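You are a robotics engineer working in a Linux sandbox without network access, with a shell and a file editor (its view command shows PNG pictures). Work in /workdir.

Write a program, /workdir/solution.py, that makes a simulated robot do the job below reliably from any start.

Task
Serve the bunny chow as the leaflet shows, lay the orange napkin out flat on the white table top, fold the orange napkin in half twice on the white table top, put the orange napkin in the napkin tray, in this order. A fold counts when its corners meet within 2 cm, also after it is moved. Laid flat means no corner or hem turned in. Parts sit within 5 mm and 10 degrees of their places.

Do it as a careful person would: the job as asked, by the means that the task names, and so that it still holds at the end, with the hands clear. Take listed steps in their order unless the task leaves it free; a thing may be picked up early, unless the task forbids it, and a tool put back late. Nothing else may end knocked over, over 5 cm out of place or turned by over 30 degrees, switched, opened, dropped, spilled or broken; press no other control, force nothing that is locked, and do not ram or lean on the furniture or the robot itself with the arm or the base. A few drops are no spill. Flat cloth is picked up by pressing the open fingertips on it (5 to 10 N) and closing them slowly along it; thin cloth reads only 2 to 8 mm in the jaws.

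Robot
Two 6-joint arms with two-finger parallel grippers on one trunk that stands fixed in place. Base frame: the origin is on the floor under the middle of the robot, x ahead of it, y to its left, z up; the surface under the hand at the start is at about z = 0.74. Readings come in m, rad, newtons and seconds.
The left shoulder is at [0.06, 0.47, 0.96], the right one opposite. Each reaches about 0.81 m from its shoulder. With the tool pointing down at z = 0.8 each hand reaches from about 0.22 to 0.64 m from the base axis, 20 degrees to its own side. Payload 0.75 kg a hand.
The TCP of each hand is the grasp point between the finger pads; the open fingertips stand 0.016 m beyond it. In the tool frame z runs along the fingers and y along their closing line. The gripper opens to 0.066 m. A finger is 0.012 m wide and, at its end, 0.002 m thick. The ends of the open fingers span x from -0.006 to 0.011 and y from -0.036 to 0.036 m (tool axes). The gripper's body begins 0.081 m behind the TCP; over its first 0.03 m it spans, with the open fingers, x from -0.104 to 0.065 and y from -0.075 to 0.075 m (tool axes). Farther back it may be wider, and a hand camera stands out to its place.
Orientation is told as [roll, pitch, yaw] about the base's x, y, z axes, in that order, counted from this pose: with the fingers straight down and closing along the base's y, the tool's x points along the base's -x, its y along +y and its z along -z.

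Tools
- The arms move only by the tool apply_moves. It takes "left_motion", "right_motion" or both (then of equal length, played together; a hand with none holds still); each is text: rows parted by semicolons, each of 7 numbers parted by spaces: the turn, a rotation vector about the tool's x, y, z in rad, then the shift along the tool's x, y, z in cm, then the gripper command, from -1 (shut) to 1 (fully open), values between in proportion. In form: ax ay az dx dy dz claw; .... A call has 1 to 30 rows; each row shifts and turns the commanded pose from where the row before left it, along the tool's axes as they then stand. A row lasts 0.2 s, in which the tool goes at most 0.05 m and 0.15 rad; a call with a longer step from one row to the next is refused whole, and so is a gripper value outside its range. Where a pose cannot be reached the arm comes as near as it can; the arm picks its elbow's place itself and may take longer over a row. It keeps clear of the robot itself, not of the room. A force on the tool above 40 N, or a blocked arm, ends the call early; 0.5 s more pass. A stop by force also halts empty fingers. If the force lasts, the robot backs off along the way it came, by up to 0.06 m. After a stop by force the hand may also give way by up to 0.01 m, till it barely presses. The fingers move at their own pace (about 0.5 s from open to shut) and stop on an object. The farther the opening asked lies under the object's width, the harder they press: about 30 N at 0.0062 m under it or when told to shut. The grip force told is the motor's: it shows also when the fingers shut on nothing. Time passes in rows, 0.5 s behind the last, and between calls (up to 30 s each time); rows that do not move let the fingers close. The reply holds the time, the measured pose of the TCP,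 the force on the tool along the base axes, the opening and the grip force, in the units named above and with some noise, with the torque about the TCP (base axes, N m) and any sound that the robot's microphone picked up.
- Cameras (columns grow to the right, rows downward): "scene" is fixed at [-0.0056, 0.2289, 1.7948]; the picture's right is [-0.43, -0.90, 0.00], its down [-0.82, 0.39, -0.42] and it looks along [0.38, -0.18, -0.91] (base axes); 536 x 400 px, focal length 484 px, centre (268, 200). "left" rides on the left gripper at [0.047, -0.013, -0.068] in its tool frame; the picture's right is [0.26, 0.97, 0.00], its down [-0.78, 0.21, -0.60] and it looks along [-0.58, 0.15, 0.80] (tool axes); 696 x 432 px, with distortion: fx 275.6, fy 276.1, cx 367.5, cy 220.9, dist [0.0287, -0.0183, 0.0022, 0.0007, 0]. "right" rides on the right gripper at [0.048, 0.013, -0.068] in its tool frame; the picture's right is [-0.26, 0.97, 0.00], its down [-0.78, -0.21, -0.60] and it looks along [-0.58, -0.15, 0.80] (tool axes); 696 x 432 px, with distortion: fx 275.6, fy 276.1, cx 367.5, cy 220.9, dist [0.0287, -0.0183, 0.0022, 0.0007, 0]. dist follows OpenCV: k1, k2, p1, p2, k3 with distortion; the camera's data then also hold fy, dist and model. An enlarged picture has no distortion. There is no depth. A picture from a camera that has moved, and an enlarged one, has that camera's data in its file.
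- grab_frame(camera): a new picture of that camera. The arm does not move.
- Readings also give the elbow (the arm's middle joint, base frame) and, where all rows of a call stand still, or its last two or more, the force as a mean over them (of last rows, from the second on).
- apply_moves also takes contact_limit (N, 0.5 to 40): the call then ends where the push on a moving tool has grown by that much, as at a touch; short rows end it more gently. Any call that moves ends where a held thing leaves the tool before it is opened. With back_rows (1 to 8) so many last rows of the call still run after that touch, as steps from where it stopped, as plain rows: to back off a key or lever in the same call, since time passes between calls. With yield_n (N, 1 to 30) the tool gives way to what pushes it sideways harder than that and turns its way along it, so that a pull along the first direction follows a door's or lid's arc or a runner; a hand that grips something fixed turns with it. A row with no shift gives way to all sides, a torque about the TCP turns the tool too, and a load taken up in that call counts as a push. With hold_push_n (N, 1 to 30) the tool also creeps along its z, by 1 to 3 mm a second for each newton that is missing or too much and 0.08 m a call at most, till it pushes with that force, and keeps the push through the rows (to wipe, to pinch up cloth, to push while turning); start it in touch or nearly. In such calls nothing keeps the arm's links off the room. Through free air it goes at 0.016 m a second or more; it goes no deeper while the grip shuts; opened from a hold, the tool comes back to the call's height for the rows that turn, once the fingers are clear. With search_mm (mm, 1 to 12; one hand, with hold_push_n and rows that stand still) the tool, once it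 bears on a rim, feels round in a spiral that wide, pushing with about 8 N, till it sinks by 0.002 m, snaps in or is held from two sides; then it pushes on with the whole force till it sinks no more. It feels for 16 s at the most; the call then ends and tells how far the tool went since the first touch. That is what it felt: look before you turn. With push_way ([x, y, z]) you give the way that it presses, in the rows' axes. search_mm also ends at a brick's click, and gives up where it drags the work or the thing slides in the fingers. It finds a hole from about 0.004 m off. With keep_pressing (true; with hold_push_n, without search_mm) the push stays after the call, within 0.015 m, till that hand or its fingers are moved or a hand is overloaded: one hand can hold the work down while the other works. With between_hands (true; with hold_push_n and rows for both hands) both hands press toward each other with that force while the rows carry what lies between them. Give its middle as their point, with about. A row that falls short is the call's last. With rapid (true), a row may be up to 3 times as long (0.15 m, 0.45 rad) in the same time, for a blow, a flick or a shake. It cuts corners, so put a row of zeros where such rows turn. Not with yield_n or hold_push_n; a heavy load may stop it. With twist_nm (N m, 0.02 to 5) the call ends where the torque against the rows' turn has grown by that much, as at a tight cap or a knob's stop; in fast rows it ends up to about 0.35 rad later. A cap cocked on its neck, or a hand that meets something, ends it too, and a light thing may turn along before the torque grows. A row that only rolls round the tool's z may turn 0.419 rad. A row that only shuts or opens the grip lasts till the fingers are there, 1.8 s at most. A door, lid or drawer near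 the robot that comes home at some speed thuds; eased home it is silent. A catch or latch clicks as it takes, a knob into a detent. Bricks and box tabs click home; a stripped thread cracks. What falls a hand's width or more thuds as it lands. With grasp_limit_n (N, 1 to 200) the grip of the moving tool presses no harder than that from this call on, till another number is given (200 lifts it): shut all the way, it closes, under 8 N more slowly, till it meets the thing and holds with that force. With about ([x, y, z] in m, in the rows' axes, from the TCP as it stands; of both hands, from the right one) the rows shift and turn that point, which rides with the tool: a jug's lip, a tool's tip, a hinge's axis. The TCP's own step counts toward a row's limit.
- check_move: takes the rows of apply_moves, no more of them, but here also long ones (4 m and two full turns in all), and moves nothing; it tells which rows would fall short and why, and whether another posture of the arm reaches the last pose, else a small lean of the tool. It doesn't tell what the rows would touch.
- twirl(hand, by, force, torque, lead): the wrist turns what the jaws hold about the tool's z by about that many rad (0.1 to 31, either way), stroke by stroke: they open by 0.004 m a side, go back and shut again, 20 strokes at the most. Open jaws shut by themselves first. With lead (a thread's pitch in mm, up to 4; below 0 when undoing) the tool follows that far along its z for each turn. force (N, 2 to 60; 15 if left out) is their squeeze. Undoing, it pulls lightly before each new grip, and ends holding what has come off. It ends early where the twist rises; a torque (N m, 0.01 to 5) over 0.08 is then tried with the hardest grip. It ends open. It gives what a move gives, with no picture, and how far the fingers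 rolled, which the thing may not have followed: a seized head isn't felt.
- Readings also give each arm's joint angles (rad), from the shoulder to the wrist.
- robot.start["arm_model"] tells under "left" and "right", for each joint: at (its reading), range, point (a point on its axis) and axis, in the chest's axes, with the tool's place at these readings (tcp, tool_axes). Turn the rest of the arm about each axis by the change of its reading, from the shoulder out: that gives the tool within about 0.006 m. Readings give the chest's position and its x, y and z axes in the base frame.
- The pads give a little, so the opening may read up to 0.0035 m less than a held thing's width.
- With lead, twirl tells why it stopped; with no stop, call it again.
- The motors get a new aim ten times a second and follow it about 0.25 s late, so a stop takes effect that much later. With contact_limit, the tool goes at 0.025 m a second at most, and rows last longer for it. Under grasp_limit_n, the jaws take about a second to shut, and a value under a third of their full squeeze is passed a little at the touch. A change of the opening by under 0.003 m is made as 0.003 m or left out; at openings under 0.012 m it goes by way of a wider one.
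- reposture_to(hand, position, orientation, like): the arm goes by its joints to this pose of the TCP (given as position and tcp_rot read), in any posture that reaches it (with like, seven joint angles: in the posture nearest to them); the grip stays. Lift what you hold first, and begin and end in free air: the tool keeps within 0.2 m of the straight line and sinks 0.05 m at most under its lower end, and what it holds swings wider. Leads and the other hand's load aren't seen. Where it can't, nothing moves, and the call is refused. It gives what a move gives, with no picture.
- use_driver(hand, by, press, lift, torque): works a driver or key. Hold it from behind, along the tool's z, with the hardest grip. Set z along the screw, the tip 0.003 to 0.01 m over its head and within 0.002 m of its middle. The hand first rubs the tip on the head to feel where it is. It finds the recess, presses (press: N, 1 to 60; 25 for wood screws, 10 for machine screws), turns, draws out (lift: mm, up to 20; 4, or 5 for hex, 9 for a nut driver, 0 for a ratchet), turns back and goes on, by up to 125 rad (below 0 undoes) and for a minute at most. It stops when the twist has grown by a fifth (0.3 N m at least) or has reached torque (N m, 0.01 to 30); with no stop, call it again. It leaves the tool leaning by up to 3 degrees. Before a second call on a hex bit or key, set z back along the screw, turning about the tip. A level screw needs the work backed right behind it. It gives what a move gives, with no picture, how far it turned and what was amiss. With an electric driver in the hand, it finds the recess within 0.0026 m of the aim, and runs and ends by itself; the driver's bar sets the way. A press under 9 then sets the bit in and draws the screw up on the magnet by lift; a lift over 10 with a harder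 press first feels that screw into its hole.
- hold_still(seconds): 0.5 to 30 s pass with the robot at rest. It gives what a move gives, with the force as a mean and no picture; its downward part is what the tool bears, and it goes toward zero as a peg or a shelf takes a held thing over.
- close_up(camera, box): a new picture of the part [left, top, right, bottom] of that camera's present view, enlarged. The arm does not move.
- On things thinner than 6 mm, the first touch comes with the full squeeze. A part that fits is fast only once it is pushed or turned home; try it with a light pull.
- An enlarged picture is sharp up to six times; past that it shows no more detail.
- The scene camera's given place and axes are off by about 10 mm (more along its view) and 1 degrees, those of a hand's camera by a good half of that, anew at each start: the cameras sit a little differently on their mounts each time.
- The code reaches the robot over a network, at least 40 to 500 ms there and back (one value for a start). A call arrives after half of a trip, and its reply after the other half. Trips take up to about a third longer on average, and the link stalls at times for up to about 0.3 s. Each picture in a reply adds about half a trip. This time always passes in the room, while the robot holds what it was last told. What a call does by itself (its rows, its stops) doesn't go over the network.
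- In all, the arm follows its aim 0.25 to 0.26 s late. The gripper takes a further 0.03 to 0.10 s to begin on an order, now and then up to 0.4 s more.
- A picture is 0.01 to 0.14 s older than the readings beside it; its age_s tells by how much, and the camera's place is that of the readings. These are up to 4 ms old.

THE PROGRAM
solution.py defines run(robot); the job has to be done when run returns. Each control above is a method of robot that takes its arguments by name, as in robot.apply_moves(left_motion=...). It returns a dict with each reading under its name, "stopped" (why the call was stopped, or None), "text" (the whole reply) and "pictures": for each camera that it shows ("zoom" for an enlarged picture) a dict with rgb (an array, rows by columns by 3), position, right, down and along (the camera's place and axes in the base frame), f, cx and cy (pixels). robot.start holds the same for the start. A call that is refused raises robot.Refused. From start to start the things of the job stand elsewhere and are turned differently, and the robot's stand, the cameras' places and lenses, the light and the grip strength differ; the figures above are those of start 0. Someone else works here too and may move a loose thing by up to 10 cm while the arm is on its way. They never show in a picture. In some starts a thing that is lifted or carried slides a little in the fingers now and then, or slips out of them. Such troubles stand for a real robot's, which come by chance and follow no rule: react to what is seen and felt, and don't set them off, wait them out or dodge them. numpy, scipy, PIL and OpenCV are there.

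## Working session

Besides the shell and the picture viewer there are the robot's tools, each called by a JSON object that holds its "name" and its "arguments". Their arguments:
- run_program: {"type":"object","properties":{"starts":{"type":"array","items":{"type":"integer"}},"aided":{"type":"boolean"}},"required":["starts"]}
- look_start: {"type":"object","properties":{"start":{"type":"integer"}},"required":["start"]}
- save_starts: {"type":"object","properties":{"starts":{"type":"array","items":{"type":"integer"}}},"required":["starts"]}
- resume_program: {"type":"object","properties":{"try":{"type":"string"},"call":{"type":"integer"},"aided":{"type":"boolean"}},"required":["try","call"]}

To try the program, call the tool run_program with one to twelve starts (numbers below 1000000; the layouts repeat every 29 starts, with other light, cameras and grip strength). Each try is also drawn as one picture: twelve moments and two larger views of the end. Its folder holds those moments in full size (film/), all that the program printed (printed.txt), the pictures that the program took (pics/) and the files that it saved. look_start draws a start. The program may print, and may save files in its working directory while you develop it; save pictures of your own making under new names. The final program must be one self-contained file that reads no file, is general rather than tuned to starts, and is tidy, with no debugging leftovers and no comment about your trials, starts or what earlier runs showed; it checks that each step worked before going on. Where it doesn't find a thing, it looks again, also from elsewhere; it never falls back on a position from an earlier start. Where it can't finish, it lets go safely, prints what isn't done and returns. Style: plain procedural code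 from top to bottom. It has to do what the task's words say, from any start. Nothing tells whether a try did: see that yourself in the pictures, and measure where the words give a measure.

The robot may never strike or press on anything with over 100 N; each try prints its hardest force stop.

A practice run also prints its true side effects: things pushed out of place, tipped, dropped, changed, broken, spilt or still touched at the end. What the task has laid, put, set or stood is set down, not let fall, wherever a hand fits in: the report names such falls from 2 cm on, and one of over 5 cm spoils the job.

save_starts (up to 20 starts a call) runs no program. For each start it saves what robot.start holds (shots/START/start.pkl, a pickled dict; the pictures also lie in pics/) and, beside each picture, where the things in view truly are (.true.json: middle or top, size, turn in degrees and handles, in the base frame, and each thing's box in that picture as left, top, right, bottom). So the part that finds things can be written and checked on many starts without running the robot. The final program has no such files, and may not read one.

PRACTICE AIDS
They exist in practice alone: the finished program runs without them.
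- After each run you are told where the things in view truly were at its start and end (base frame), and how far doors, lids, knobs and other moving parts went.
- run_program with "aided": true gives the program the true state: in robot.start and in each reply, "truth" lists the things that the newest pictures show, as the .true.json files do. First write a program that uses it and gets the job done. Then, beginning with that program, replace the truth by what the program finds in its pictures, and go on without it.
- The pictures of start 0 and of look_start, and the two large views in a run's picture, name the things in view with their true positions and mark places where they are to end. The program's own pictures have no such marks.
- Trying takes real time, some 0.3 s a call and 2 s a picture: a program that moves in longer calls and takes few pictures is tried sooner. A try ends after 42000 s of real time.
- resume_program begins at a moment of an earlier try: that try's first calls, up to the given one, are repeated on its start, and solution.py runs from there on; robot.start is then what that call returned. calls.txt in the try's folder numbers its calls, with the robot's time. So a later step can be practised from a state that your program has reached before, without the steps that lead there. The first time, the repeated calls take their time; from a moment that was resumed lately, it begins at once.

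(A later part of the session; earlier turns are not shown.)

View /workdir/v/a.png

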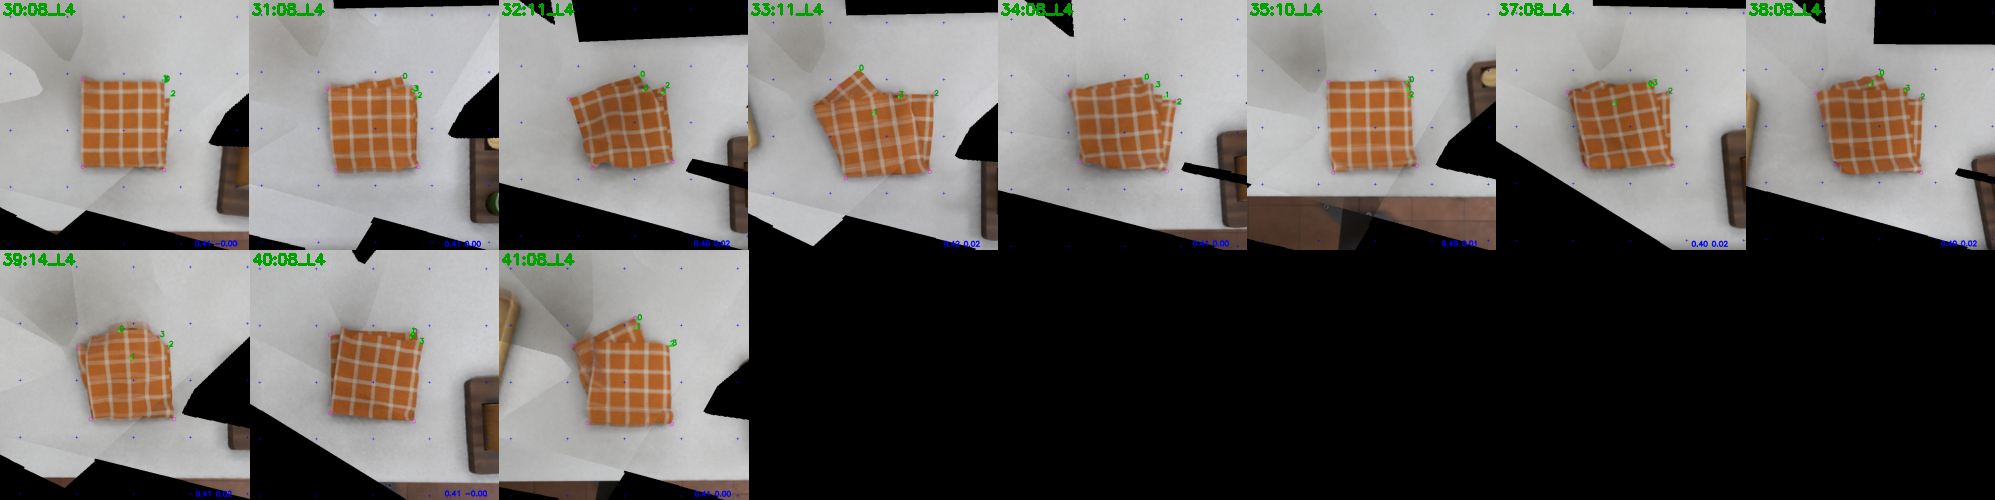

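```bash
cd /workdir; cat src_bak_2140/p8_fold.py | grep -v '#D$' | head -150
```

```text
# ---------------------------------------------------------------- folding

# A hem is taken with one finger on the cloth and the other on the table beside it.  For one layer and for two: how far
# inside the hem that finger comes down, the opening, whether the hands face in (1) or out (-1), and their lean.
HEM_GRIPS = {1: (0.045, 0.055, 1, -0.4), 2: (0.045, 0.055, -1, 0.3)}
# The held hem's way down onto the other one: how far short of it, and how high.
FOLD_PATH = ((0.14, 0.116), (0.103, 0.082), (0.077, 0.048))
DROP = 0.022
# How far short of the other hem the hands stop, for one layer and for two; by then they have drawn the upper half taut.
PULL_END = {1: 0.025, 2: 0.04}
# The grip that carries the folded napkin: how far inside its closed corner, and the opening.
CORNER_GRIP = (0.05, 0.06)
TRAY_LEVEL = 0.011


def fold_pose(hand, layers, corner, forward, ahead, height, opening=0.0, beside=0.02):
    """The pose and cost of a hand that is so far ahead of this corner, in the direction of the fold."""
    facing, lean = HEM_GRIPS[layers][2:]
    inward = SIDE[hand] * np.sign(forward[0]) * np.array([forward[1], -forward[0]])
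    return cloth_pose(hand, corner[:2] + ahead * forward + beside * inward, height, heading(facing * inward), opening, lean)


def tipped(pose, forward, angle):
    """This pose, rolled so that the finger that is behind in this direction is the lower one."""
    return pose + [0, 0, 0, angle * np.sign(attitude(pose)[:2, 1] @ forward), 0, 0]


def hem_pose(hand, layers, corner, forward):
    """The pose and cost of the grip at this corner, tipped so that the outer finger bears on the table."""
    inside, opening = HEM_GRIPS[layers][:2]
    pose, cost = fold_pose(hand, layers, corner, forward, inside - opening / 2, 0.0, opening)
    return tipped(pose, forward, 0.025 * layers), cost


def plan_fold(corners, layers):
    """The corners to lift and those to lay them on, by hand, and the direction: away from the robot or towards it."""
    plans = []
    for first, second, extra in (([1, 2], [0, 3], 0.0), ([0, 3], [1, 2], 2.0)):
        lift, land = dict(zip(HANDS, corners[first])), dict(zip(HANDS, corners[second]))
        forward = unit((corners[second] - corners[first])[:, :2].sum(0))
        cost = sum(hem_pose(hand, layers, lift[hand], forward)[1] + 50 * (lift[hand][0] < 0.257)
                   + fold_pose(hand, layers, land[hand], forward, -0.022, DROP)[1] for hand in HANDS)
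        plans.append((cost + extra, lift, land, forward))
    return min(plans, key=lambda plan: plan[0])[1:]


def left_behind(hand, point, forward):
    """True if cloth is seen lying on the table where this hand has lifted its corner from."""
    points = at_height(laid(grid((-0.012, -0.02), (0.016, 0.021), 0.004), np.r_[point, heading(forward)]), TABLE + 0.002)
    view = look(hand)
    like = from_above([view], [likeness(view, "cloth")], points)
    return np.nan_to_num(like).mean() > 0.25


def drop_hem(layers, corners, forward, start, end):
    """Let go of the hem a little above its place, moving on meanwhile, so that it uncurls as it sinks."""
    steps = zip(np.linspace(start, end, 4), (0.0, 0.044, 0.044, 0.044))
    rows = [{hand: np.r_[fold_pose(hand, layers, corners[hand], forward, ahead, DROP)[0], opening] for hand in HANDS} for ahead, opening in steps]
    play({hand: [row[hand] for row in rows] for hand in HANDS})
    set_opening(HANDS, 0.044)
    lift_off(HANDS)


def brush(layers, corners, forward, behind, beside):
    """One finger of each hand pins the napkin, so far behind these corners, while the other brushes the hem out and presses it down."""
    def row(hand, opening, tip):
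        pose = fold_pose(hand, layers, corners[hand], forward, 0.03 - behind, 0.002 * layers + abs(tip) * opening / 2, OPENING, beside)[0]
        return np.r_[tipped(pose, forward, tip) + np.r_[(opening / 2 - 0.03) * forward, 0, 0, 0, 0], opening]

    start = {hand: row(hand, 0.013, 0.04)[:6] for hand in HANDS}
    glide({hand: raised(pose, 0.05) for hand, pose in start.items()}, pace=0.015, opening=0.013)
    lower(start, [0.028, 0.012, 0.003])
    press(HANDS, 5.0, 0.012)
    play({hand: [row(hand, opening, 0.04) for opening in np.linspace(0.02, 0.064, 8)] for hand in HANDS})
    play({hand: [row(hand, 0.064, tip) for tip in (0.02, -0.02, -0.06)] for hand in HANDS})
    lift_off(HANDS)


def smooth_fold(layers, forward):
    """The pinch leaves the laid hem curled back: brush it out flat."""
    views = see_napkin()
    if views is not None:
        hem = dict(zip(HANDS, spread_corners(views)[[0, 3] if forward[0] > 0 else [1, 2]]))
        across = unit(hem["left"][:2] - hem["right"][:2])
        forward = np.sign(forward[0]) * np.array([across[1], -across[0]])
        hover({hand: fold_pose(hand, layers, hem[hand], forward, -0.04, 0.0, OPENING)[0] for hand in HANDS})
        for behind, beside in ((0.08, 0.03), (0.07, 0.018)):
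            brush(layers, hem, forward, behind, beside)


def fold(corners, layers):
    """Take one end of the napkin by its two corners and lay it over on the other end.  Gives the direction, or None."""
    lift, land, forward = plan_fold(corners, layers)
    inside, opening = HEM_GRIPS[layers][:2]
    hover({hand: hem_pose(hand, layers, lift[hand], forward)[0] for hand in HANDS})
    lift = {hand: closer_corner(hand, lift[hand]) for hand in HANDS}
    if any(corner is None for corner in lift.values()):
        return None

    def carry(ends, path):
        glide_pair([{hand: fold_pose(hand, layers, ends[hand], forward, ahead, height)[0] for hand in HANDS} for ahead, height in path])
        return holds(HANDS)

    held = pinch({hand: hem_pose(hand, layers, lift[hand], forward)[0] for hand in HANDS}, opening, 4.0 + 4 * layers)
    # The closing fingers draw the whole napkin towards them.
    land = {hand: land[hand] - np.r_[(opening / 2 - 0.004) * forward, 0, 0] for hand in HANDS}
    taken = {hand: where(hand)[:2] for hand in HANDS}
    held = held and carry(lift, [(0.085, 0.07)])
    held = held and not any([left_behind(hand, taken[hand], forward) for hand in HANDS])
    if not (held and carry(land, [(-short, height) for short, height in FOLD_PATH[:1]])):
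        carry(lift, [(0.06, 0.065), (0.02, DROP)])
        drop_hem(layers, lift, forward, 0.015, -0.005)
        return None
    carry(land, [(-short, height) for short, height in FOLD_PATH[1:]])
    for hand in HANDS:
        found = find_corners([look(hand)], land[hand][:2], 0.03)
        found = found[np.abs(wrap(found[:, 2] - land[hand][2])) < 0.5]
        land[hand] = found[0] if len(found) else land[hand]
    carry(land, [(-0.055, DROP)])
    carry(land, [(-PULL_END[layers], DROP)])
    drop_hem(layers, land, forward, 0.004 - PULL_END[layers], 0.025 - PULL_END[layers])
    JOB["cloth"] = (land["left"] + land["right"])[:2] / 2 - 0.06 * forward + circle(0.1)
    smooth_fold(layers, forward)
    return forward


def turn_strip(forward):
    """Turn the once folded napkin a quarter round on the table, its fold to the left, with a fingertip of each hand."""
    start, sign = cloth_box(), np.sign(forward[0])
    end = np.r_[JOB["spot"][0] + 0.004, min(JOB["spot"][1], 0.0), -sign * np.pi / 2]
    places = [start + share * (end - start) for share in np.linspace(0, 1, 7)]
    slide([{hand: cloth_pose(hand, laid([0.0, SIDE[hand] * 0.12], place), 0.0, place[2] + sign * np.pi / 2)[0] for hand in HANDS} for place in places])
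    JOB["cloth"] = end[:2] + circle(0.1)


def lies_in_layers(layers):
    """Look at the napkin.  Gives its corners if it lies as a clean rectangle of so many layers, else None."""
    views = see_napkin()
    if views is None:
        return None
    corners = spread_corners(views)
    sides = np.sort(length(corners[:, :2] - np.roll(corners[:, :2], 1, 0)))
    excess = sides - NAPKIN / np.repeat([min(layers, 2), max(layers / 2, 1)], 2)
    return corners if excess.min() > -0.03 and excess.max() < 0.016 and 0.88 < layers * cloth_share() < 1.08 else None


def fold_surely(corners, layers):
    """Fold the napkin, taking it anew where a grip fails.  Gives the direction once the fold is seen to be good, else None."""
```

```bash
cd /workdir; cat src/p7_napkin.py | grep -v '#D$'
```

```text
# ---------------------------------------------------------------- seeing the napkin

def cloth_map(views, middle, radius, step):
    """A grid of points on the table, and how much each looks like the napkin; NaN where it is not seen."""
    points = at_height(grid(middle - radius, middle + radius, step), TABLE + 0.002)
    like = from_above(views, [likeness(view, "cloth") for view in views], points)
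    for name in ("board", "tray"):
        like[distance_to(name, points)[0] < 0.004] = 0.0
    return points[..., :2], like


def find_corners(views, middle, radius, step=0.002):
    """Square corners of the cloth that lie flat on the table, as rows of [x, y, the way inward, score]."""
    half = int(0.04 / step)
    points, like = cloth_map(views, middle, radius + half * step, step)
    like, points = np.nan_to_num(like, nan=0.5), points[half:-half, half:-half]
    offsets, angles, scores = grid((-half * step,) * 2, ((half + 0.5) * step,) * 2, step), np.arange(0, 2 * np.pi, 0.08), []
    for angle in angles:
        u, v = offsets @ way(angle - np.pi / 4), offsets @ way(angle + np.pi / 4)
        zones = [(like, (np.minimum(u, v) > 0.001) & (np.maximum(u, v) < 0.009))]
        for across, along in ((u, v), (v, u)):
            zones += [(image, (np.abs(across - side) < 0.002) & (np.abs(along - 0.018) < 0.018)) for image, side in ((like, 0.003), (1 - like, -0.003))]
        scores.append(np.prod([cv2.matchTemplate(image, (zone / zone.sum()).astype(np.float32), cv2.TM_CCORR) for image, zone in zones], 0))
    best, inward = np.max(scores, 0), angles[np.argmax(scores, 0)]
    peaks = (best == ndimage.maximum_filter(best, half)) & (best > 0.3)
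    return np.c_[points[peaks], inward[peaks], best[peaks]][np.argsort(-best[peaks])]


def see_napkin():
    """Look down on the napkin until all of its outline has been seen.  Gives the pictures, or None."""
    for shift in (None, 0.03, -0.04):
        if shift or JOB["cloth"] is None:
            for hand in HANDS:
                travel(hand, overview_poses(hand, (shift or 0.0) * SIDE[hand])[0])
            JOB["cloth"] = find_cloth(overview(HANDS, shift or 0.0), (0.15, -0.4), (0.8, 0.7))
        if JOB["cloth"] is None:
            continue
        middle = (JOB["cloth"].min(0) + JOB["cloth"].max(0)) / 2
        views, targets = [], [middle + [0.06, -0.03], middle + [-0.06, 0.0]]
        while targets and len(views) < 5:
            views.append(look_at("left", targets.pop(), 0.35))
            JOB["cloth"] = find_cloth(views, middle - 0.3, middle + 0.3, 0.002)
            if JOB["cloth"] is not None and not targets:
                around = JOB["cloth"] + 0.012 * unit(JOB["cloth"] - JOB["cloth"].mean(0))
                hidden = np.isnan(from_above(views, [likeness(view, "table") for view in views], at_height(around[None], TABLE))[0])
                targets = [around[hidden][hidden.sum() // 2]] if hidden.sum() > 2 else []
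        if JOB["cloth"] is not None:
            return views
    return None


DIAGONAL = 0.416


def cloth_box():
    """The middle and the turn of the smallest rectangle around the napkin."""
    middle, _, degrees = cv2.minAreaRect((JOB["cloth"] * 1000).astype(np.float32))
    return np.r_[np.array(middle) / 1000, wrap(np.radians(degrees), np.pi / 2)]


def cloth_share():
    """The share of its full area that the napkin covers."""
    return cv2.contourArea((JOB["cloth"] * 1000).astype(np.float32)) / (1000 * NAPKIN) ** 2


def spread_corners(views):
    """The corners of the spread napkin: far left, near left, near right, far right.
    For one that is turned in, the middle of the fold stands in with a score of 0."""
    box = cloth_box()
    found, corners = find_corners(views, box[:2], 0.24), []
    for outward in box[2] + np.pi / 4 + np.arange(4) * np.pi / 2:
        out, aside = own_frame(np.r_[box[:2], outward], JOB["cloth"]).T
        tip = JOB["cloth"][out.argmax()]
        near = found[(length(found[:, :2] - tip) < 0.016) & (np.abs(wrap(found[:, 2] - outward - np.pi)) < 0.5)]
        corners.append(near[0] if len(near) else np.r_[JOB["cloth"][(out - 0.25 * np.abs(aside)).argmax()], outward + np.pi, 0.0])
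    return np.array(corners)


def blunt_corners():
    """Where the napkin's outline juts out, as rows like those of find_corners: a corner may be turned in there."""
    hull = cv2.approxPolyDP(cv2.convexHull((JOB["cloth"] * 1000).astype(np.float32)), 11, True)[:, 0] / 1000
    inward = unit(np.roll(hull, 1, 0) - hull) + unit(np.roll(hull, -1, 0) - hull)
    return np.c_[hull, heading(inward), 0.1 * length(inward)][length(inward) > 0.7]


def corner_pair(views):
    """Two corners that seem to be the ends of the far hem, by hand, or None."""
    if cloth_share() > 0.6:
        return dict(zip(HANDS, spread_corners(views)[[0, 3]]))
    found = find_corners(views, JOB["cloth"].mean(0), 0.24)[:8]
    found = np.vstack([found, *(corner for corner in blunt_corners() if (length(found[:, :2] - corner[:2]) > 0.03).all())])
    pairs = [(a[3] + b[3] + 6 * min(length(a[:2] - b[:2]), 0.24) + a[1] - b[1] + 5 * (a[0] + b[0]), i, j)
             for i, a in enumerate(found) for j, b in enumerate(found) if a[1] > b[1] and 0.13 < length(a[:2] - b[:2]) < NAPKIN + 0.02]
    return dict(zip(HANDS, found[list(max(pairs)[1:])])) if pairs else None


# ---------------------------------------------------------------- handling the napkin

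PINCH = 0.036
LEAN = -0.45


def cloth_pose(hand, point, height, yaw, opening=0.0, lean=0.0):
    """The pose nearest to this lean that reaches this point with this yaw, and its cost.  For a pinch, the fingertips are level."""
    angles = combinations(np.arange(-0.9, 0.91, 0.075) if opening < PINCH / 2 else [0.0], np.arange(-0.9, 0.91, 0.075), [yaw])
    poses = unwound(hand, np.c_[np.tile(at_height(point, TABLE + height), (len(angles), 1)), angles])
    cost = awkwardness(hand, poses, np.full(len(poses), opening), ["heap"]) + (angles[:, :2] - [0, lean]) ** 2 @ [4 + 800 * opening, 4]
    return poses[cost.argmin()], cost.min()


def holds(hands):
    return all(gap(hand) > 0.001 for hand in hands)


def pinch(poses, opening=PINCH, force=7.0):
    """Press the open fingertips on the cloth and close them slowly along it.  True if all hands hold it."""
    glide({hand: raised(pose, 0.04) for hand, pose in poses.items()}, pace=0.015, opening=opening, grasp_limit_n=200)
    lower(poses, [0.022, 0.01, 0.003])
    press(poses, force, 0.012)
    set_opening(poses, 0.013, int(opening / 0.008) + 1)
    for _ in range(4):
        set_opening(poses, 0.0)
        if all(JOB["reply"][hand + "_grasp_force"] > 15 for hand in poses):
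            break
    return holds(poses)


def lift_off(hands, height=0.07):
    glide({hand: raised(where(hand), height) for hand in hands}, pace=0.015)
    for hand in hands:
        renew_aim(hand)


def smooth_down(poses, shift=(0.0, 0.0)):
    """Set the pinched cloth down, and stroke the pinch flat with the fingers, which open as the hands go on by this shift."""
    lower(poses, [0.014, 0.003])
    press(poses, 4.0, 0.012)
    steps = np.linspace(0.3, 1, 8)[:, None]
    play({hand: np.r_[ARM[hand]["goal"], 0.0] + steps * np.r_[shift, 0, 0, 0, 0, PINCH + 0.01] for hand in poses})
    lift_off(poses)


def hover(poses):
    """Bring the open hands over these poses; a hand that has none goes out of the way."""
    for hand in HANDS:
        if hand not in poses:
            park(hand)
    for hand in sorted(poses, key=lambda hand: abs(ARM[hand]["goal"][1])):
        travel(hand, raised(backed(poses[hand], 0.06), 0.02), OPENING, skip=["heap"])


def closer_corner(hand, corner):
    """A corner as this hand's own camera shows it; the corner as given if only cloth is seen there, else None."""
    view = look(hand)
    found = find_corners([view], corner[:2], 0.02)
    if len(found) and found[0, 3] > 0.45 and abs(wrap(found[0, 2] - corner[2])) < 0.5:
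        return found[0]
    like = np.nan_to_num(cloth_map([view], corner[:2] + 0.03 * way(corner[2]), 0.01, 0.002)[1], nan=1.0).mean()
    return corner if like > 0.5 else None


def corner_pose(hand, corner):
    """The pose and cost of a pinch at this corner whose ridge runs about along the hem to the other hand."""
    hem, side = corner[2] + SIDE[hand] * np.pi / 4, corner[2] - SIDE[hand] * np.pi / 4
    plans = []
    for twist in np.arange(-0.6, 0.61, 0.15):
        inset = np.array([0.013, 0.005]) + PINCH / 2 * np.abs([np.sin(twist), np.cos(twist)])
        pose, cost = cloth_pose(hand, corner[:2] + inset @ way(np.array([hem, side])), 0.0, hem + twist, PINCH, LEAN)
        plans.append((pose, cost + 4 * abs(twist)))
    return min(plans, key=lambda plan: plan[1])


def slide(route, opening=0.0):
    """Press the fingertips on the cloth at the first of these poses and slide it along the table through the others."""
    hover(route[0])
    glide({hand: raised(pose, 0.04) for hand, pose in route[0].items()}, pace=0.015, opening=opening)
    lower(route[0], [0.022, 0.012, 0.004])
    for poses in route[1:]:
        press(poses, 4.0, 0.012)
        glide({hand: raised(pose, 0.003) for hand, pose in poses.items()}, pace=0.01, fine=True)
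    lift_off(route[0])


def stroke(start, shift):
    """Draw this point of the cloth along the table, with the hand that reaches it best."""
    plans = []
    for hand in HANDS:
        yaw = bearing(hand, start + shift / 2)
        (first, first_cost), (last, last_cost) = (cloth_pose(hand, point, 0.0, yaw) for point in (start, start + shift))
        plans.append((first_cost + last_cost, hand, first, last))
    cost, hand, first, last = min(plans, key=lambda plan: plan[0])
    if cost < 100:
        slide([{hand: first}, {hand: last}])


def outward_stroke(hand, corner, inward, pull):
    """The first and last pose of a fingertip that draws this corner outward, from as near to it as the hand reaches."""
    plans = []
    for inset, twist in combinations([0.016, 0.04, 0.07, 0.1], [-0.8, 0.0, 0.8]):
        last, cost = cloth_pose(hand, corner + (inset - pull) * inward, 0.0, bearing(hand, corner) + twist)
        first = last + np.r_[pull * inward, 0, 0, 0, 0]
        plans.append((cost + strain(hand, first) + 150 * inset, first, last))
    return min(plans, key=lambda plan: plan[0])[1:]


def tighten(corners):
    """Draw the ridges out of the spread napkin: two fingertips pull the ends of its slacker diagonal apart."""
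    ends = min(corners[[0, 2]], corners[[1, 3]], key=lambda ends: length(ends[0, :2] - ends[1, :2]) - 0.012 * (ends[:, 3].min() == 0))
    across = ends[1, :2] - ends[0, :2]
    pull = np.clip((DIAGONAL - length(across)) / 2 + 0.004, 0.006, 0.028)
    strokes = {hand: outward_stroke(hand, end[:2], SIDE[hand] * unit(across), pull) for hand, end in zip(HANDS, ends)}
    slide([{hand: strokes[hand][step] for hand in HANDS} for step in (0, 1)])


def pair_poses(place, span, ahead, height, opening=0.0):
    """Both hands, leaning outward, at the ends of a line that runs across this place, so far ahead of it."""
    return {hand: cloth_pose(hand, laid([ahead, SIDE[hand] * span / 2], place), height, place[2] - SIDE[hand] * np.pi / 2, opening, LEAN)[0]
            for hand in HANDS}


def glide_pair(route, pace=0.015):
    glide({hand: [poses[hand] for poses in route] for hand in HANDS}, pace)


def hands_span():
    return length(where("left")[:2] - where("right")[:2])


def stretch(place, span, ahead, height):
    """Part the hands until the cloth between them holds them back.  Gives the span at which it is just taut."""
    for span in np.arange(span + 0.01, 0.33, 0.01):
        creep(pair_poses(place, span, ahead, height))
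        if span - hands_span() > 0.004 or not holds(HANDS):
            break
    return hands_span() - 0.004


def hang_and_lay():
    """Lift the napkin by the two corners in hand, let it hang free and draw it down onto its place."""
    place, span = np.r_[JOB["spot"], 0.0], min(0.22, hands_span())
    glide_pair([{hand: raised(where(hand), 0.04) for hand in HANDS}, pair_poses(place, span, -0.11, 0.31)], 0.02)
    span = stretch(place, span, -0.11, 0.31)
    glide_pair([pair_poses(place, span, ahead, height)
                for ahead, height in ((-0.163, 0.29), (-0.078, 0.188), (0.022, 0.104), (0.128, 0.05))], 0.02)
    glide_pair([pair_poses(place, span, 0.122, 0.02)], 0.01)
    smooth_down(pair_poses(place, span, 0.122, 0.0, PINCH / 3), (0.023, 0.0))
    JOB["cloth"] = JOB["spot"] + circle(0.1)


def take_corners(corners):
    """Pinch these corners, each with its hand.  True if both are held."""
    hover({hand: corner_pose(hand, corners[hand])[0] for hand in HANDS})
    seen = {hand: closer_corner(hand, corners[hand]) for hand in HANDS}
    if any(corner is None for corner in seen.values()):
        return False
    poses = {hand: corner_pose(hand, seen[hand])[0] for hand in HANDS}
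    if pinch(poses):
        return True
    smooth_down(poses)
    return False


def lay_flat():
    """Spread the napkin on its place.  Gives its corners once it is seen to lie flat, else None."""
    pulls = lifts = 0
    while lifts < 4:
        views = see_napkin()
        if views is None:
            return None
        corners, share = spread_corners(views), cloth_share()
        slack = DIAGONAL - length(corners[:2, :2] - corners[2:, :2]).min()
        if corners[:, 3].min() > 0 and share > 0.935 - 0.007 * pulls and slack < 0.01 + 0.002 * pulls:
            return corners
        if share > 0.8 and pulls < 4:
            pulls += 1
            tighten(corners)
            continue
        pair, pulls, lifts = corner_pair(views), 0, lifts + 1
        if pair is None:
            return None
        hand = max(HANDS, key=lambda hand: corner_pose(hand, pair[hand])[1])
        if corner_pose(hand, pair[hand])[1] > 3:
            start = pair[hand][:2] + 0.02 * way(pair[hand][2])
            stroke(start, np.clip(JOB["spot"] + [0.05, SIDE[hand] * 0.12] - start, -0.08, 0.08))
        elif take_corners(pair):
            hang_and_lay()
    return None
```

```bash
cd /workdir; for r in 070 071; do for d in runs/${r}_start*; do echo "$d: $(grep -E 'F2|TRAY|L4' $d/dev.txt | cut -c1-150 | head -2 | tr '\n' '|')"; done; done; for d in runs/07[2-9]* runs/08* runs/09* runs/10* runs/110*; do echo "$(basename $d): $(grep -E 'F2|max' $d/dev.txt | cut -c1-110 | tail -1)"; done
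```

```text
runs/070_start0: 
runs/070_start1: 
runs/070_start10: 
runs/070_start2: 
runs/070_start3: 
runs/070_start4: 
runs/070_start5: 
runs/070_start6: 
runs/070_start7: 
runs/070_start9: 
runs/071_start0: 
runs/071_start1: 
runs/071_start10: 
runs/071_start2: 
runs/071_start3: 
runs/071_start4: L4 share 0.250 [0.5  0.83 0.56 0.34] [-11.   3.   5.  10.] 559,-59,2 581,-59,2 567,-64,9 560,-61,1 open 0.27 top 18 d01,12,23,30,02,13 [22, 16, 11, 2,|L4 share 0.250 [0.79 0.73 0.61 0.6 ] [-9.  2.  8.  9.] 472,17,2 487,2,2 474,8,10 471,16,1 open 0.27 top 17 d01,12,23,30,02,13 [21, 16, 12, 2, 12, 21]|
runs/071_start5: 
runs/071_start6: 
runs/071_start7: 
runs/071_start9: 
072_start8: 
073_start8: 
074_start8: 
075_start8: 
076_start8: 
077_start8: 
078_start8: 
079_start8: 
080_start8: 
081_start8: 
082_start8: 
083_start8: 
084_start8: 
085_start8: 
086_start8: TRAY max 50 rel -10,-4,0 -20,-13,0 -42,-21,16 c3 [289. 330.   7.] open 0.28 top 31
087_start8: TRAY max 60 rel 41,-35,1 38,-46,6 32,-50,6 c3 [369. 443.   5.] open 0.25 top 27
088_start8: TRAY max 100 rel -2,3,2 8,84,32 4,91,41 c3 [399. 261.   1.] open 0.3 top 44
089_start8: TRAY max 41 rel 1,-3,25 -5,-4,29 -13,-1,39 c3 [379. 300.   8.] open 0.24 top 47
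090_start8: TRAY max 42 rel 0,0,1 -3,-3,2 -37,-19,8 c3 [295. 334.   6.] open 0.29 top 21
091_start8: TRAY max 139 rel -1,-1,3 -25,51,6 -135,20,23 c3 [324. 200.   1.] open 0.33 top 58
092_start0: 
093_start0: 
094_start0: 
095_start5: 
096_start5: 
097_start5: 
098_start0: 
099_start5: 
100_start0: 
101_start0: 
102_start0: F2 max 26 rel 5,11,4 -5,23,4 -16,18,9 c3 [539. -77.   1.] open 0.28 top 18
103_start0: F2 max 156 rel 6,42,6 -83,132,1 -15,4,7 c3 [568. -80.   1.] open 0.26 top 21
104_start0: F2 max 130 rel 12,43,8 -27,127,1 -16,12,5 c3 [607. -59.   1.] open 0.26 top 29
105_start0: F2 max 132 rel 12,50,4 -31,129,1 14,11,3 c3 [570. -66.   1.] open 0.25 top 23
106_start0: 
107_start0: 
108_start0: 
109_start0: TRAY max 22 rel 6,2,-4 21,5,-4 6,2,-3 c3 [435. 338.  30.] open 0.26 top 30
110_start0: TRAY max 23 rel 4,7,-1 19,13,-1 3,12,4 c3 [457. 356.   8.] open 0.26 top 27grep: runs/070_start0/dev.txt: No such file or directory
grep: runs/070_start1/dev.txt: No such file or directory
grep: runs/070_start10/dev.txt: No such file or directory
grep: runs/070_start2/dev.txt: No such file or directory
grep: runs/070_start3/dev.txt: No such file or directory
grep: runs/070_start4/dev.txt: No such file or directory
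grep: runs/070_start5/dev.txt: No such file or directory
grep: runs/070_start6/dev.txt: No such file or directory
grep: runs/070_start7/dev.txt: No such file or directory
grep: runs/070_start9/dev.txt: No such file or directory
```

```bash
cd /workdir; grep -h -E '^   low' runs/126_start*/dev.txt | cut -c1-130 | grep '0>2' | head -24; cat src/p1_arms.py | grep -v '#D$' | sed -n 1,400p
```

```text
   low [9, 9] [0.0028, 0.0032] 1>2: -29,-13,-2 0>2: -26,-8,-2 3>2: -25,-10,5 | z 3 top 24 max 32
   low [20] [0.0024] 1>2: 2,7,0 0>2: 1,8,1 3>2: -2,4,10 | z 6 top 32 max 11
   low [7, 3] [0.0029, 0.007] 1>2: -11,-2,-1 0>2: -36,-23,-4 3>2: -11,-4,5 | z 5 top 31 max 43
   low [20] [0.0023] 1>2: 2,-5,2 0>2: 17,-9,-3 3>2: 15,10,3 | z 10 top 34 max 20
   low [11, 8] [0.0019, 0.003] 1>2: 10,-4,0 0>2: -20,-44,5 3>2: 5,-38,-3 | z 5 top 31 max 50
   low [18] [0.0019] 1>2: 34,193,14 0>2: 114,95,3 3>2: 12,22,-4 | z 11 top 48 max 196
   low [9, 4] [0.0029, 0.0094] 1>2: 27,-106,-5 0>2: -53,-126,-5 3>2: -8,-66,-5 | z 6 top 24 max 137
   low [20] [0.0018] 1>2: -40,77,-33 0>2: -104,78,-23 3>2: -20,-20,-12 | z 34 top 51 max 132
   low [11, 8] [0.0017, 0.0029] 1>2: -12,-22,-5 0>2: -45,-57,-5 3>2: -31,-37,-3 | z 6 top 23 max 73
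   low [16] [0.0017] 1>2: 78,157,25 0>2: 122,126,-8 3>2: 22,11,-1 | z 9 top 54 max 177
   low [10, 4] [0.0032, 0.0097] 1>2: -11,-3,0 0>2: -28,-1,0 3>2: -30,-8,0 | z 1 top 24 max 31
   low [17] [0.0018] 1>2: 11,-10,3 0>2: 45,-30,-16 3>2: 64,-32,-13 | z 31 top 51 max 73
   low [3, 3] [0.0025, 0.008] 1>2: 16,-96,-5 0>2: -13,-34,-4 3>2: -17,-26,2 | z 5 top 25 max 98
   low [19] [0.0016] 1>2: 148,74,-2 0>2: 110,53,-4 3>2: 18,-5,8 | z 9 top 59 max 165
   low [3, 4] [0.0029, 0.0093] 1>2: -26,-86,-6 0>2: -44,-68,-5 3>2: -17,-23,0 | z 6 top 24 max 90
   low [16] [0.0016] 1>2: 89,191,-5 0>2: 84,158,-10 3>2: 33,37,-1 | z 11 top 47 max 211
   low [2, 4] [0.0036, 0.0089] 1>2: 19,-66,-3 0>2: -30,-84,16 3>2: -17,-16,-2 | z 3 top 34 max 91
   low [18] [0.0017] 1>2: 139,38,4 0>2: 123,40,0 3>2: -11,6,8 | z 6 top 55 max 153
   low [10, 7] [0.0038, 0.0042] 1>2: -8,-1,7 0>2: -7,2,9 3>2: 12,14,5 | z 1 top 20 max 25
   low [21] [0.0019] 1>2: -106,79,-1 0>2: -104,77,0 3>2: -7,-23,4 | z 6 top 39 max 142
   low [3, 4] [0.0047, 0.0087] 1>2: -33,-53,-1 0>2: -46,-54,9 3>2: 0,5,0 | z 1 top 33 max 75
"""Serve the bunny chow, spread the napkin, fold it twice and put it in its tray.

Lengths are in metres, angles in radians.  A pose of a hand is
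[x, y, z, roll, pitch, yaw], with x, y, z the point between its fingertips.
"""
import cv2
import numpy as np
from scipy import ndimage
from scipy.optimize import least_squares
from scipy.spatial.transform import Rotation

HANDS = ("left", "right")
SIDE = {"left": 1.0, "right": -1.0}
TABLE = 0.74
OPENING = 0.066
TIP = np.array([0.0035, 0.0, 0.016])
DOWN = np.diag([-1.0, 1.0, -1.0])
FLANGE = np.array([[0.0, 0.0, 1.0], [0.0, 1.0, 0.0], [-1.0, 0.0, 0.0]])
UPPER_ARM, ELBOW_BEND, FOREARM, WRIST = np.hypot(0.3, 0.06), np.arctan2(0.06, 0.3), 0.3, 0.2
JOINT_LOW = np.array([-2.9, -1.7, 0.2, -2.0, 0.22, -2.9])
JOINT_HIGH = np.array([2.9, 1.15, 2.95, 2.0, 2.1, 2.9])
# A first guess of how far each joint trails its command when it runs backward and forward.
TRAIL = np.array([[-0.002, -0.015, -0.008, -0.002, -0.005, -0.002], [0.002, 0.0, 0.0, 0.002, 0.0, 0.002]])

JOB = {}     # the robot, its last reply and the steps that are done
ARM = {}     # for each hand: its calibration and what it was last told
PLACE = {}   # for each thing: [x, y, yaw], as last seen
LEVEL = {}   # for each thing that is not on the table top itself: the height of its underside


# ---------------------------------------------------------------- geometry

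def turn(axis, angle):
    """Rotation matrices about the x (0), y (1) or z (2) axis."""
    angle = np.asarray(angle, float)
    i, j = (axis + 1) % 3, (axis + 2) % 3
    m = np.zeros(angle.shape + (3, 3))
    m[..., axis, axis] = 1.0
    m[..., i, i] = m[..., j, j] = np.cos(angle)
    m[..., j, i] = np.sin(angle)
    m[..., i, j] = -np.sin(angle)
    return m


def spin(vector):
    return Rotation.from_rotvec(vector).as_matrix()


def spin_of(matrix):
    return Rotation.from_matrix(matrix).as_rotvec()


def wrap(angle, period=2 * np.pi):
    return (angle + period / 2) % period - period / 2


def length(v):
    return np.linalg.norm(v, axis=-1)


def unit(v):
    return v / np.maximum(length(v), 1e-9)[..., None]


def heading(v):
    return np.arctan2(v[..., 1], v[..., 0])


def way(angle):
    return np.stack([np.cos(angle), np.sin(angle)], -1)


def at_height(xy, z):
    xy = np.asarray(xy, float)[..., :2]
    return np.concatenate([xy, np.broadcast_to(z, xy.shape[:-1])[..., None]], -1)


def attitude(pose):
    """The tool's axes (as columns) at these poses."""
    return turn(2, pose[..., 5]) @ turn(1, pose[..., 4]) @ turn(0, pose[..., 3]) @ DOWN


def make_pose(hand, point, axes):
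    """The pose with this point and these axes, its yaw on the turn the wrist can take."""
    pose = np.r_[point, Rotation.from_matrix(axes @ DOWN).as_euler("xyz")]
    outward = bearing(hand, point)
    pose[5] = outward + wrap(pose[5] - outward)
    return pose


def raised(pose, by):
    return pose + np.array([0, 0, by, 0, 0, 0])


def other(hand):
    return "right" if hand == "left" else "left"


# ---------------------------------------------------------------- arms

def bearing(hand, point):
    return heading(np.asarray(point)[..., :2] - ARM[hand]["shoulder"][:2])


def forward(hand, q):
    """TCP and tool axes for these joint angles."""
    waist = turn(2, q[..., 0])
    upper = waist @ turn(1, q[..., 1] + ELBOW_BEND)
    fore = waist @ turn(1, q[..., 1] + q[..., 2] - np.pi / 2)
    axes = fore @ turn(0, q[..., 3]) @ turn(1, q[..., 4]) @ turn(0, q[..., 5]) @ FLANGE
    tcp = UPPER_ARM * upper[..., 2] + FOREARM * fore[..., 0] + WRIST * axes[..., 2]
    return ARM[hand]["shoulder"] + tcp, axes


def inverse(hand, tcp, axes, longest=UPPER_ARM + FOREARM - 1e-4):
    """Joint angles, elbow up; a pose beyond reach gives the arm stretched towards it."""
    w = tcp - WRIST * axes[..., 2] - ARM[hand]["shoulder"]
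    span = np.minimum(length(w), longest)
    rise = np.arctan2(length(w[..., :2]), w[..., 2])
    upper = rise - np.arccos((UPPER_ARM ** 2 + span ** 2 - FOREARM ** 2) / (2 * UPPER_ARM * span))
    fore = np.arctan2(UPPER_ARM * np.cos(upper) - span * np.cos(rise),
                      span * np.sin(rise) - UPPER_ARM * np.sin(upper))
    m = np.swapaxes(turn(2, heading(w)) @ turn(1, fore), -1, -2) @ axes @ FLANGE.T
    return np.stack([heading(w), upper - ELBOW_BEND, fore - upper + ELBOW_BEND + np.pi / 2,
                     np.arctan2(m[..., 1, 0], -m[..., 2, 0]), np.arccos(np.clip(m[..., 0, 0], -1, 1)),
                     np.arctan2(m[..., 0, 1], m[..., 0, 2])], -1)


def joints_for(hand, pose):
    """The joint readings at which the fingertips truly are at this pose."""
    fault, axes = ARM[hand]["fault"], attitude(pose)
    return inverse(hand, pose[..., :3] - axes @ TIP - fault[6:9], axes, 0.602) - fault[:6]


def true_tool(hand, q, fault):
    """True TCP and axes at these readings.  A fault holds the six joint offsets,
    the shift of the arm's foot, and the shift and turn of the hand's camera."""
    tcp, axes = forward(hand, q + fault[:6])
    return tcp + fault[6:9], axes


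def reachable(hand, pose):
    q = joints_for(hand, pose)
    bend = q[..., 2] + ARM[hand]["fault"][2]
    return ((q > JOINT_LOW) & (q < JOINT_HIGH)).all(-1) & (bend > 0.46)


def read_tool(hand, reply):
    angles = np.r_[0.0, 0.0, 0.0, reply[hand + "_tcp_rot"]]
    return np.array(reply[hand + "_position"], float), attitude(angles)


def read_joints(hand):
    return inverse(hand, *read_tool(hand, JOB["reply"]))


def where(hand):
    """The pose at which the fingertips are now."""
    tcp, axes = true_tool(hand, read_joints(hand), ARM[hand]["fault"])
    return make_pose(hand, tcp + axes @ TIP, axes)


def gap(hand):
    return JOB["reply"][hand + "_finger_gap"]


def begin(robot):
    for state in (JOB, ARM, PLACE, LEVEL):
        state.clear()
    JOB.update(robot=robot, reply=robot.start, done=[])
    for hand in HANDS:
        tcp, axes = read_tool(hand, robot.start)
        picture = robot.start["pictures"][hand]
        shoulder = np.add(robot.start["chest position"], robot.start["arm_model"][hand]["point"][1])
        ARM[hand] = dict(shoulder=shoulder, fault=np.zeros(15), lead=np.zeros(6), trail=TRAIL.copy(), aim=(tcp, axes),
                         opening=gap(hand), white=None, drifted=True,
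                         mount=(axes.T @ (picture["position"] - tcp), axes.T @ camera_axes(picture)))
        ARM[hand]["goal"] = where(hand)


def learn_trail(hand, commands, before):
    """Note how far the joints that ran in this move trail their commands."""
    q = read_joints(hand)
    last_step = commands[-1] - commands[max(len(commands) - 4, 0)]
    for trail, sign in zip(ARM[hand]["trail"], (-1, 1)):
        ran = (sign * (q - before) > 0.008) & (sign * last_step > 0.003)
        trail += 0.35 * np.clip(commands[-1] - q - trail, -0.015, 0.015) * ran


def play(paths, **options):
    """Run rows of [pose, opening] for one or both hands.  True if nothing stopped them."""
    count = max(len(path) for path in paths.values())
    for first in range(0, count, 30):
        motions, commands = {}, {}
        for hand, path in paths.items():
            arm = ARM[hand]
            part = np.asarray(path)[np.minimum(np.arange(first, min(first + 30, count)), len(path) - 1)]
            commands[hand] = np.vstack([inverse(hand, *arm["aim"]), joints_for(hand, part[:, :6]) + arm["lead"]])
            aims = [arm["aim"], *zip(*forward(hand, commands[hand][1:]))]
            rows = [np.r_[spin_of(a.T @ b), a.T @ (q - p) * 100, np.clip(2 * opening / OPENING - 1, -1, 1)]
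                    for (p, a), (q, b), opening in zip(aims, aims[1:], part[:, 6])]
            motions[hand + "_motion"] = ";".join(" ".join("%.5f" % v for v in row) for row in rows)
            arm.update(aim=aims[-1], goal=part[-1, :6], opening=part[-1, 6])
        before = {hand: read_joints(hand) for hand in paths}
        reply = JOB["reply"] = JOB["robot"].apply_moves(**motions, **options)
        for hand in paths:
            if reply["stopped"] or "hold_push_n" in options or any(key.startswith(hand + " hand") for key in reply):
                ARM[hand].update(aim=read_tool(hand, reply), goal=where(hand), lead=np.zeros(6), drifted=True)
            else:
                learn_trail(hand, commands[hand], before[hand])
        if reply["stopped"]:
            return False
    return True


def line(start, end, count, opening):
    """Rows from one pose to another that set off and arrive gently."""
    s = np.arange(1, count + 1) / count
    s = 0.5 * s + 0.25 * (1 - np.cos(np.pi * s))
    return np.c_[start + s[:, None] * (end - start), np.full(count, opening)]


def glide(routes, pace=0.03, opening=None, fine=False, **options):
    """Take the hands together through their lists of poses, by pace per row.
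    A fine move keeps the lead that was learnt against the joints' friction."""
    routes = {hand: np.vstack([ARM[hand]["goal"], route]) for hand, route in routes.items()}
    paths = {hand: [] for hand in routes}
    for leg in range(max(len(route) for route in routes.values()) - 1):
        ends = {hand: route[np.minimum([leg, leg + 1], len(route) - 1)] for hand, route in routes.items()}
        count = max(max(length(b[:3] - a[:3]) / pace, length(b[3:] - a[3:]) / min(0.1, 5 * pace))
                    for a, b in ends.values())
        for hand, (a, b) in ends.items():
            width = ARM[hand]["opening"] if opening is None else opening
            paths[hand].extend(line(a, b, int(count) + 1, width))
    if not fine:
        for hand in routes:
            ARM[hand]["lead"] = np.zeros(6)
    return play(paths, **options)


def creep(poses, pace=0.008):
    """A short, exact move: the command runs ahead of each joint by as much as that joint will trail it."""
    for hand, pose in poses.items():
        arm, q = ARM[hand], read_joints(hand)
        to_go, lag = joints_for(hand, pose) - q, inverse(hand, *arm["aim"]) - q
        back, forth = 0.7 * arm["trail"] + 0.3 * arm["trail"].mean(0)
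        lead = np.where(to_go > 0.0015, np.maximum(lag, forth), np.where(to_go < -0.0015, np.minimum(lag, back), lag))
        arm["lead"] = np.clip(lead, -0.06, 0.06)
    return glide(poses, pace, fine=True)


def trim(hands, within, tries=3):
    """Correct these hands sideways, at the height they have got to."""
    for _ in range(tries):
        misses = {hand: where(hand) - ARM[hand]["goal"] for hand in hands}
        astray = {hand: raised(ARM[hand]["goal"], miss[2]) for hand, miss in misses.items()
                  if length(miss[:2]) > within or length(wrap(miss[3:])) > 0.02}
        if not astray:
            return
        creep(astray)


def renew_aim(hand):
    """After a touch the commanded pose is known only roughly: set it anew, in free air."""
    arm = ARM[hand]
    if arm["drifted"]:
        tcp, axes = arm["aim"]
        try:
            JOB["reply"] = JOB["robot"].reposture_to(
                hand=hand, position=tcp.tolist(), like=JOB["reply"][hand + "_joint angles"],
                orientation=Rotation.from_matrix(axes @ DOWN).as_euler("xyz").tolist())
            arm["drifted"] = False
        except JOB["robot"].Refused:
            pass


def set_opening(hands, opening, rows=1, **options):
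    """Move the fingers to this opening in so many rows, with the hands still."""
    steps = np.arange(1, rows + 1) / rows
    return play({hand: [np.r_[ARM[hand]["goal"], gap(hand) + s * (opening - gap(hand))] for s in steps]
                 for hand in hands}, **options)


def rest_pose(hand):
    return np.array([0.3, 0.46 * SIDE[hand], 1.0, 0.0, 0.0, 0.0])
```

```bash
cd /workdir; cat mg.py; cat dev_hooks.py; python3 mg.py 126 330 'x*hang*' 1
```

```text
# mg.py RUN H glob [index] [crop]: one picture for each start
import sys,glob,cv2,numpy as np
H=int(sys.argv[2]);ims=[]
for r in sorted(glob.glob('runs/%s_start*'%sys.argv[1]),key=lambda r:int(r.split('start')[1])):
    fs=sorted(glob.glob(r+'/'+sys.argv[3]+'.png'))
    if len(sys.argv)>4 and sys.argv[4]!='all': fs=eval('fs[%s]'%sys.argv[4])
    for f in fs:
        i=cv2.imread(f)
        if len(sys.argv)>5: a,b,c,d=map(int,sys.argv[5].split(','));i=i[b:d,a:c]
        i=cv2.resize(i,(int(H*i.shape[1]/i.shape[0]),H),interpolation=cv2.INTER_AREA);cv2.putText(i,r.split('start')[1]+':'+f.split('/')[-1][1:-4],(2,14),0,.5,(0,160,0),2);ims.append(i)
L=[[]]
for i in ims:
    if sum(k.shape[1] for k in L[-1])+i.shape[1]>2000: L.append([])
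    L[-1].append(i)
L=[np.hstack(l) for l in L];W=max(r.shape[1] for r in L)
cv2.imwrite('v/a.png',np.vstack([np.pad(r,((0,0),(0,W-r.shape[1]),(0,0))) for r in L]))


# ---- development hooks
import pickle as _pk, time as _time, copy as _copy, os as _os
np.set_printoptions(precision=4, suppress=True, linewidth=170)
_LOG = []
_DEV = dict(calls=0, n=0, truth={})
_mv = make_view
def make_view(hand, picture):
    v = _mv(hand, picture)
    _LOG.append(dict(hand=hand, picture=picture, reply={k: x for k, x in JOB['reply'].items() if k != 'pictures'}, arm=_copy.deepcopy(ARM), place=_copy.deepcopy(PLACE), level=dict(LEVEL), tag=JOB.get('tag'), truth=_copy.deepcopy(_DEV['truth']), call=_DEV['calls']))
    v['n'] = len(_LOG) - 1
    return v
class _Proxy:
    def __init__(s, r):
        s.r = r; s.start = r.start; s.Refused = r.Refused; s.note(r.start)
    def note(s, reply):
        for t in reply.get('truth', []): _DEV['truth'][t['name']] = t
    def __getattr__(s, k):
        f = getattr(s.r, k)
        def g(**a):
            r = f(**a); _DEV['calls'] += 1; s.note(r)
            if k == 'apply_moves' and (r['stopped'] or any(' hand' in q for q in r)): print('   [%d] stop:' % _DEV['calls'], (r['stopped'] or '')[11:70], [(q[:5], r[q][7:80]) for q in r if ' hand out' in q])
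            return r
        return g
_begin = begin
def begin(robot):
    _begin(_Proxy(robot))
def truth(name):
    for k, t in _DEV['truth'].items():
        if name in k and 'centre' in t: return t
def checkpoint(tag):
    print('checkpoint', tag, 'call', _DEV['calls'], 'time', JOB['reply']['time'])
    _pk.dump(dict(arm=ARM, place=PLACE, level=LEVEL, dev=_DEV, job={k: v for k, v in JOB.items() if k != 'robot'}), open('ck_%s.pkl' % tag, 'wb'))
def restore(robot, run, tag):
    d = _pk.load(open('/workdir/runs/%s/ck_%s.pkl' % (run, tag), 'rb'))
    ARM.update(d['arm']); [a.setdefault('trail', TRAIL.copy()) for a in ARM.values()]; PLACE.update(d['place']); LEVEL.update(d.get('level', {})); JOB.update(d['job']); _DEV.update(d['dev']); JOB['robot'] = _Proxy(robot)
def dump():
    _pk.dump(dict(log=_LOG, jl=_JL, arm=ARM, place=PLACE, start=JOB['robot'].start, job={k: v for k, v in JOB.items() if k not in ('robot', 'reply')}), open('log.pkl', 'wb'))
def st(tag='', hands=HANDS):
    r = JOB['reply']
    print(tag, 't', r['time'], *['%s %s F%s gap %.4f g%.0f' % (h[0], where(h).round(4), r[h + '_wrist_force'], gap(h), r[h + '_grasp_force']) for h in hands])
def snap(name, cam='scene', at=None, rad=0.3):
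    r = JOB['robot']
    if cam == 'scene' and at is not None:
        if 'scene' not in _DEV: _DEV['scene'] = {k: v for k, v in r.grab_frame(camera='scene')['pictures']['scene'].items() if k != 'rgb'}
        p = _DEV['scene']; l = (np.asarray(at) - p['position']) @ camera_axes(p); u, v = l[:2] / l[2] * p['f'] + [p['cx'], p['cy']]; s = rad * p['f'] / l[2]
        p = r.close_up(camera='scene', box=[int(max(0, u - s * 1.34)), int(max(0, v - s)), int(min(536, u + s * 1.34)), int(min(400, v + s))])['pictures']['zoom']
    elif cam == 'scene': p = r.grab_frame(camera=cam)['pictures'][cam]
    else: p = r.grab_frame(camera=cam)['pictures'][cam]; make_view(cam, p)
    _DEV['n'] += 1
    cv2.imwrite('x%02d_%s.png' % (_DEV['n'], name), p['rgb'][..., ::-1])
def nap(tag=''):
    n = truth('orange napkin'); C = np.array(n['own_corners'])
    print(tag, 'nap', n['own_corners'], n['lies_open'], n['top_z'], np.round([np.linalg.norm(C[a] - C[(a + 1) % 4]) for a in range(4)], 3), {k: v for k, v in n.items() if k not in ('own_corners', 'lies_open', 'top_z', 'box', 'name', 'corners', 'centre')}); return C
def topmap(name, views, c, rad=.22, marks=()):
    pts = at_height(grid(np.asarray(c[:2]) - rad, np.asarray(c[:2]) + rad, rad / 320), TABLE)
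    im = np.dstack([from_above(views, [np.where(v['free'], v['rgb'][..., k] / v['white'][k] * 200, np.nan).astype(np.float32) for v in views], pts) for k in (2, 1, 0)])
    im = np.ascontiguousarray(np.clip(np.nan_to_num(im), 0, 255).astype(np.uint8)[::-1, ::-1])
    px = lambda p: (int((c[1] + rad - p[1]) * 320 / rad), int((c[0] + rad - p[0]) * 320 / rad))
    for x in np.arange(0, .9, .1):
        for y in np.arange(-.7, .8, .1): cv2.drawMarker(im, px((x, y)), (255, 0, 0), 0, 7)
    cv2.putText(im, '%.2f %.2f' % tuple(c[:2]), (500, 630), 0, .6, (255, 0, 0), 2)
    t = truth('orange napkin')
    for i, p in enumerate(t['own_corners'] if t else []): cv2.circle(im, px(p), 3, (0, 255, 0), -1); cv2.putText(im, str(i), px(p), 0, .6, (0, 160, 0), 2)
    for p in marks: cv2.circle(im, px(p), 5, (255, 0, 255), 1)
    _DEV['n'] += 1; cv2.imwrite('x%02d_%s.png' % (_DEV['n'], name), im)
_NM={'loaf':'curry','plug':'plug','spoon':'spoon','chutney':'chutney','carrot':'carrot','raita':'raita'}
def seat_truth(n):
    b,t=truth('board'),truth(_NM[n]);B=np.r_[b['centre'][:2],np.radians(b['yaw'])]
    print('   TRUE',n,((own_frame(B,np.array(t['centre']))-SEATS[n][:2])*1e3).round(1),'yaw',round(np.degrees(wrap(np.radians(t['yaw'])-B[2],PERIOD.get(n,1e-9)))),'tilt',t['tilt'],t['foot_top_z'])
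_JL = []
_play0 = play
def play(paths, **o):
    q0 = {h: (inverse(h, *ARM[h]['aim']), read_joints(h)) for h in paths}
    cm = {h: joints_for(h, np.asarray(p)[:, :6]) + ARM[h]['lead'] for h, p in paths.items()}
    r = _play0(paths, **o)
    for h in paths: _JL.append(dict(hand=h, c0=q0[h][0], q0=q0[h][1], cmd=cm[h], q=read_joints(h), ok=r, o=o, call=_DEV['calls'], tag=JOB.get('tag'), F=JOB['reply'][h + '_wrist_force'], gap=gap(h)))
    return r
import builtins as _b
def say(*a): _b.print(*a); print(*a)
def print(*a, **k):
    with open('dev.txt', 'a') as f: _b.print(*a, **k, file=f)
def aim_truth(view, name, hold):
    t = truth(_NM[name]); tip, tool = view['tool']; mid = tip + tool @ (hold[0] + hold[1] @ [0, 0, SIZE[name][3] / 2])
    base = truth('curry') if name == 'plug' else truth('board'); est = PLACE['loaf' if name == 'plug' else 'board']
    if t and base: print('   EST-TRUE held', ((mid - t['centre']) * 1e3).round(1), 'base', ((est[:2] - base['centre'][:2]) * 1e3).round(1), 'yaw %.0f' % np.degrees(where(view['hand'])[5]))[ WARN:0@0.008] global loadsave.cpp:275 findDecoder imread_('r'): can't open/read file: check file path/integrity
Traceback (most recent call last):
  File "/workdir/mg.py", line 10, in <module>
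    i=cv2.resize(i,(int(H*i.shape[1]/i.shape[0]),H),interpolation=cv2.INTER_AREA);cv2.putText(i,r.split('start')[1]+':'+f.split('/')[-1][1:-4],(2,14),0,.5,(0,160,0),2);ims.append(i)
                          ^^^^^^^
AttributeError: 'NoneType' object has no attribute 'shape'
```

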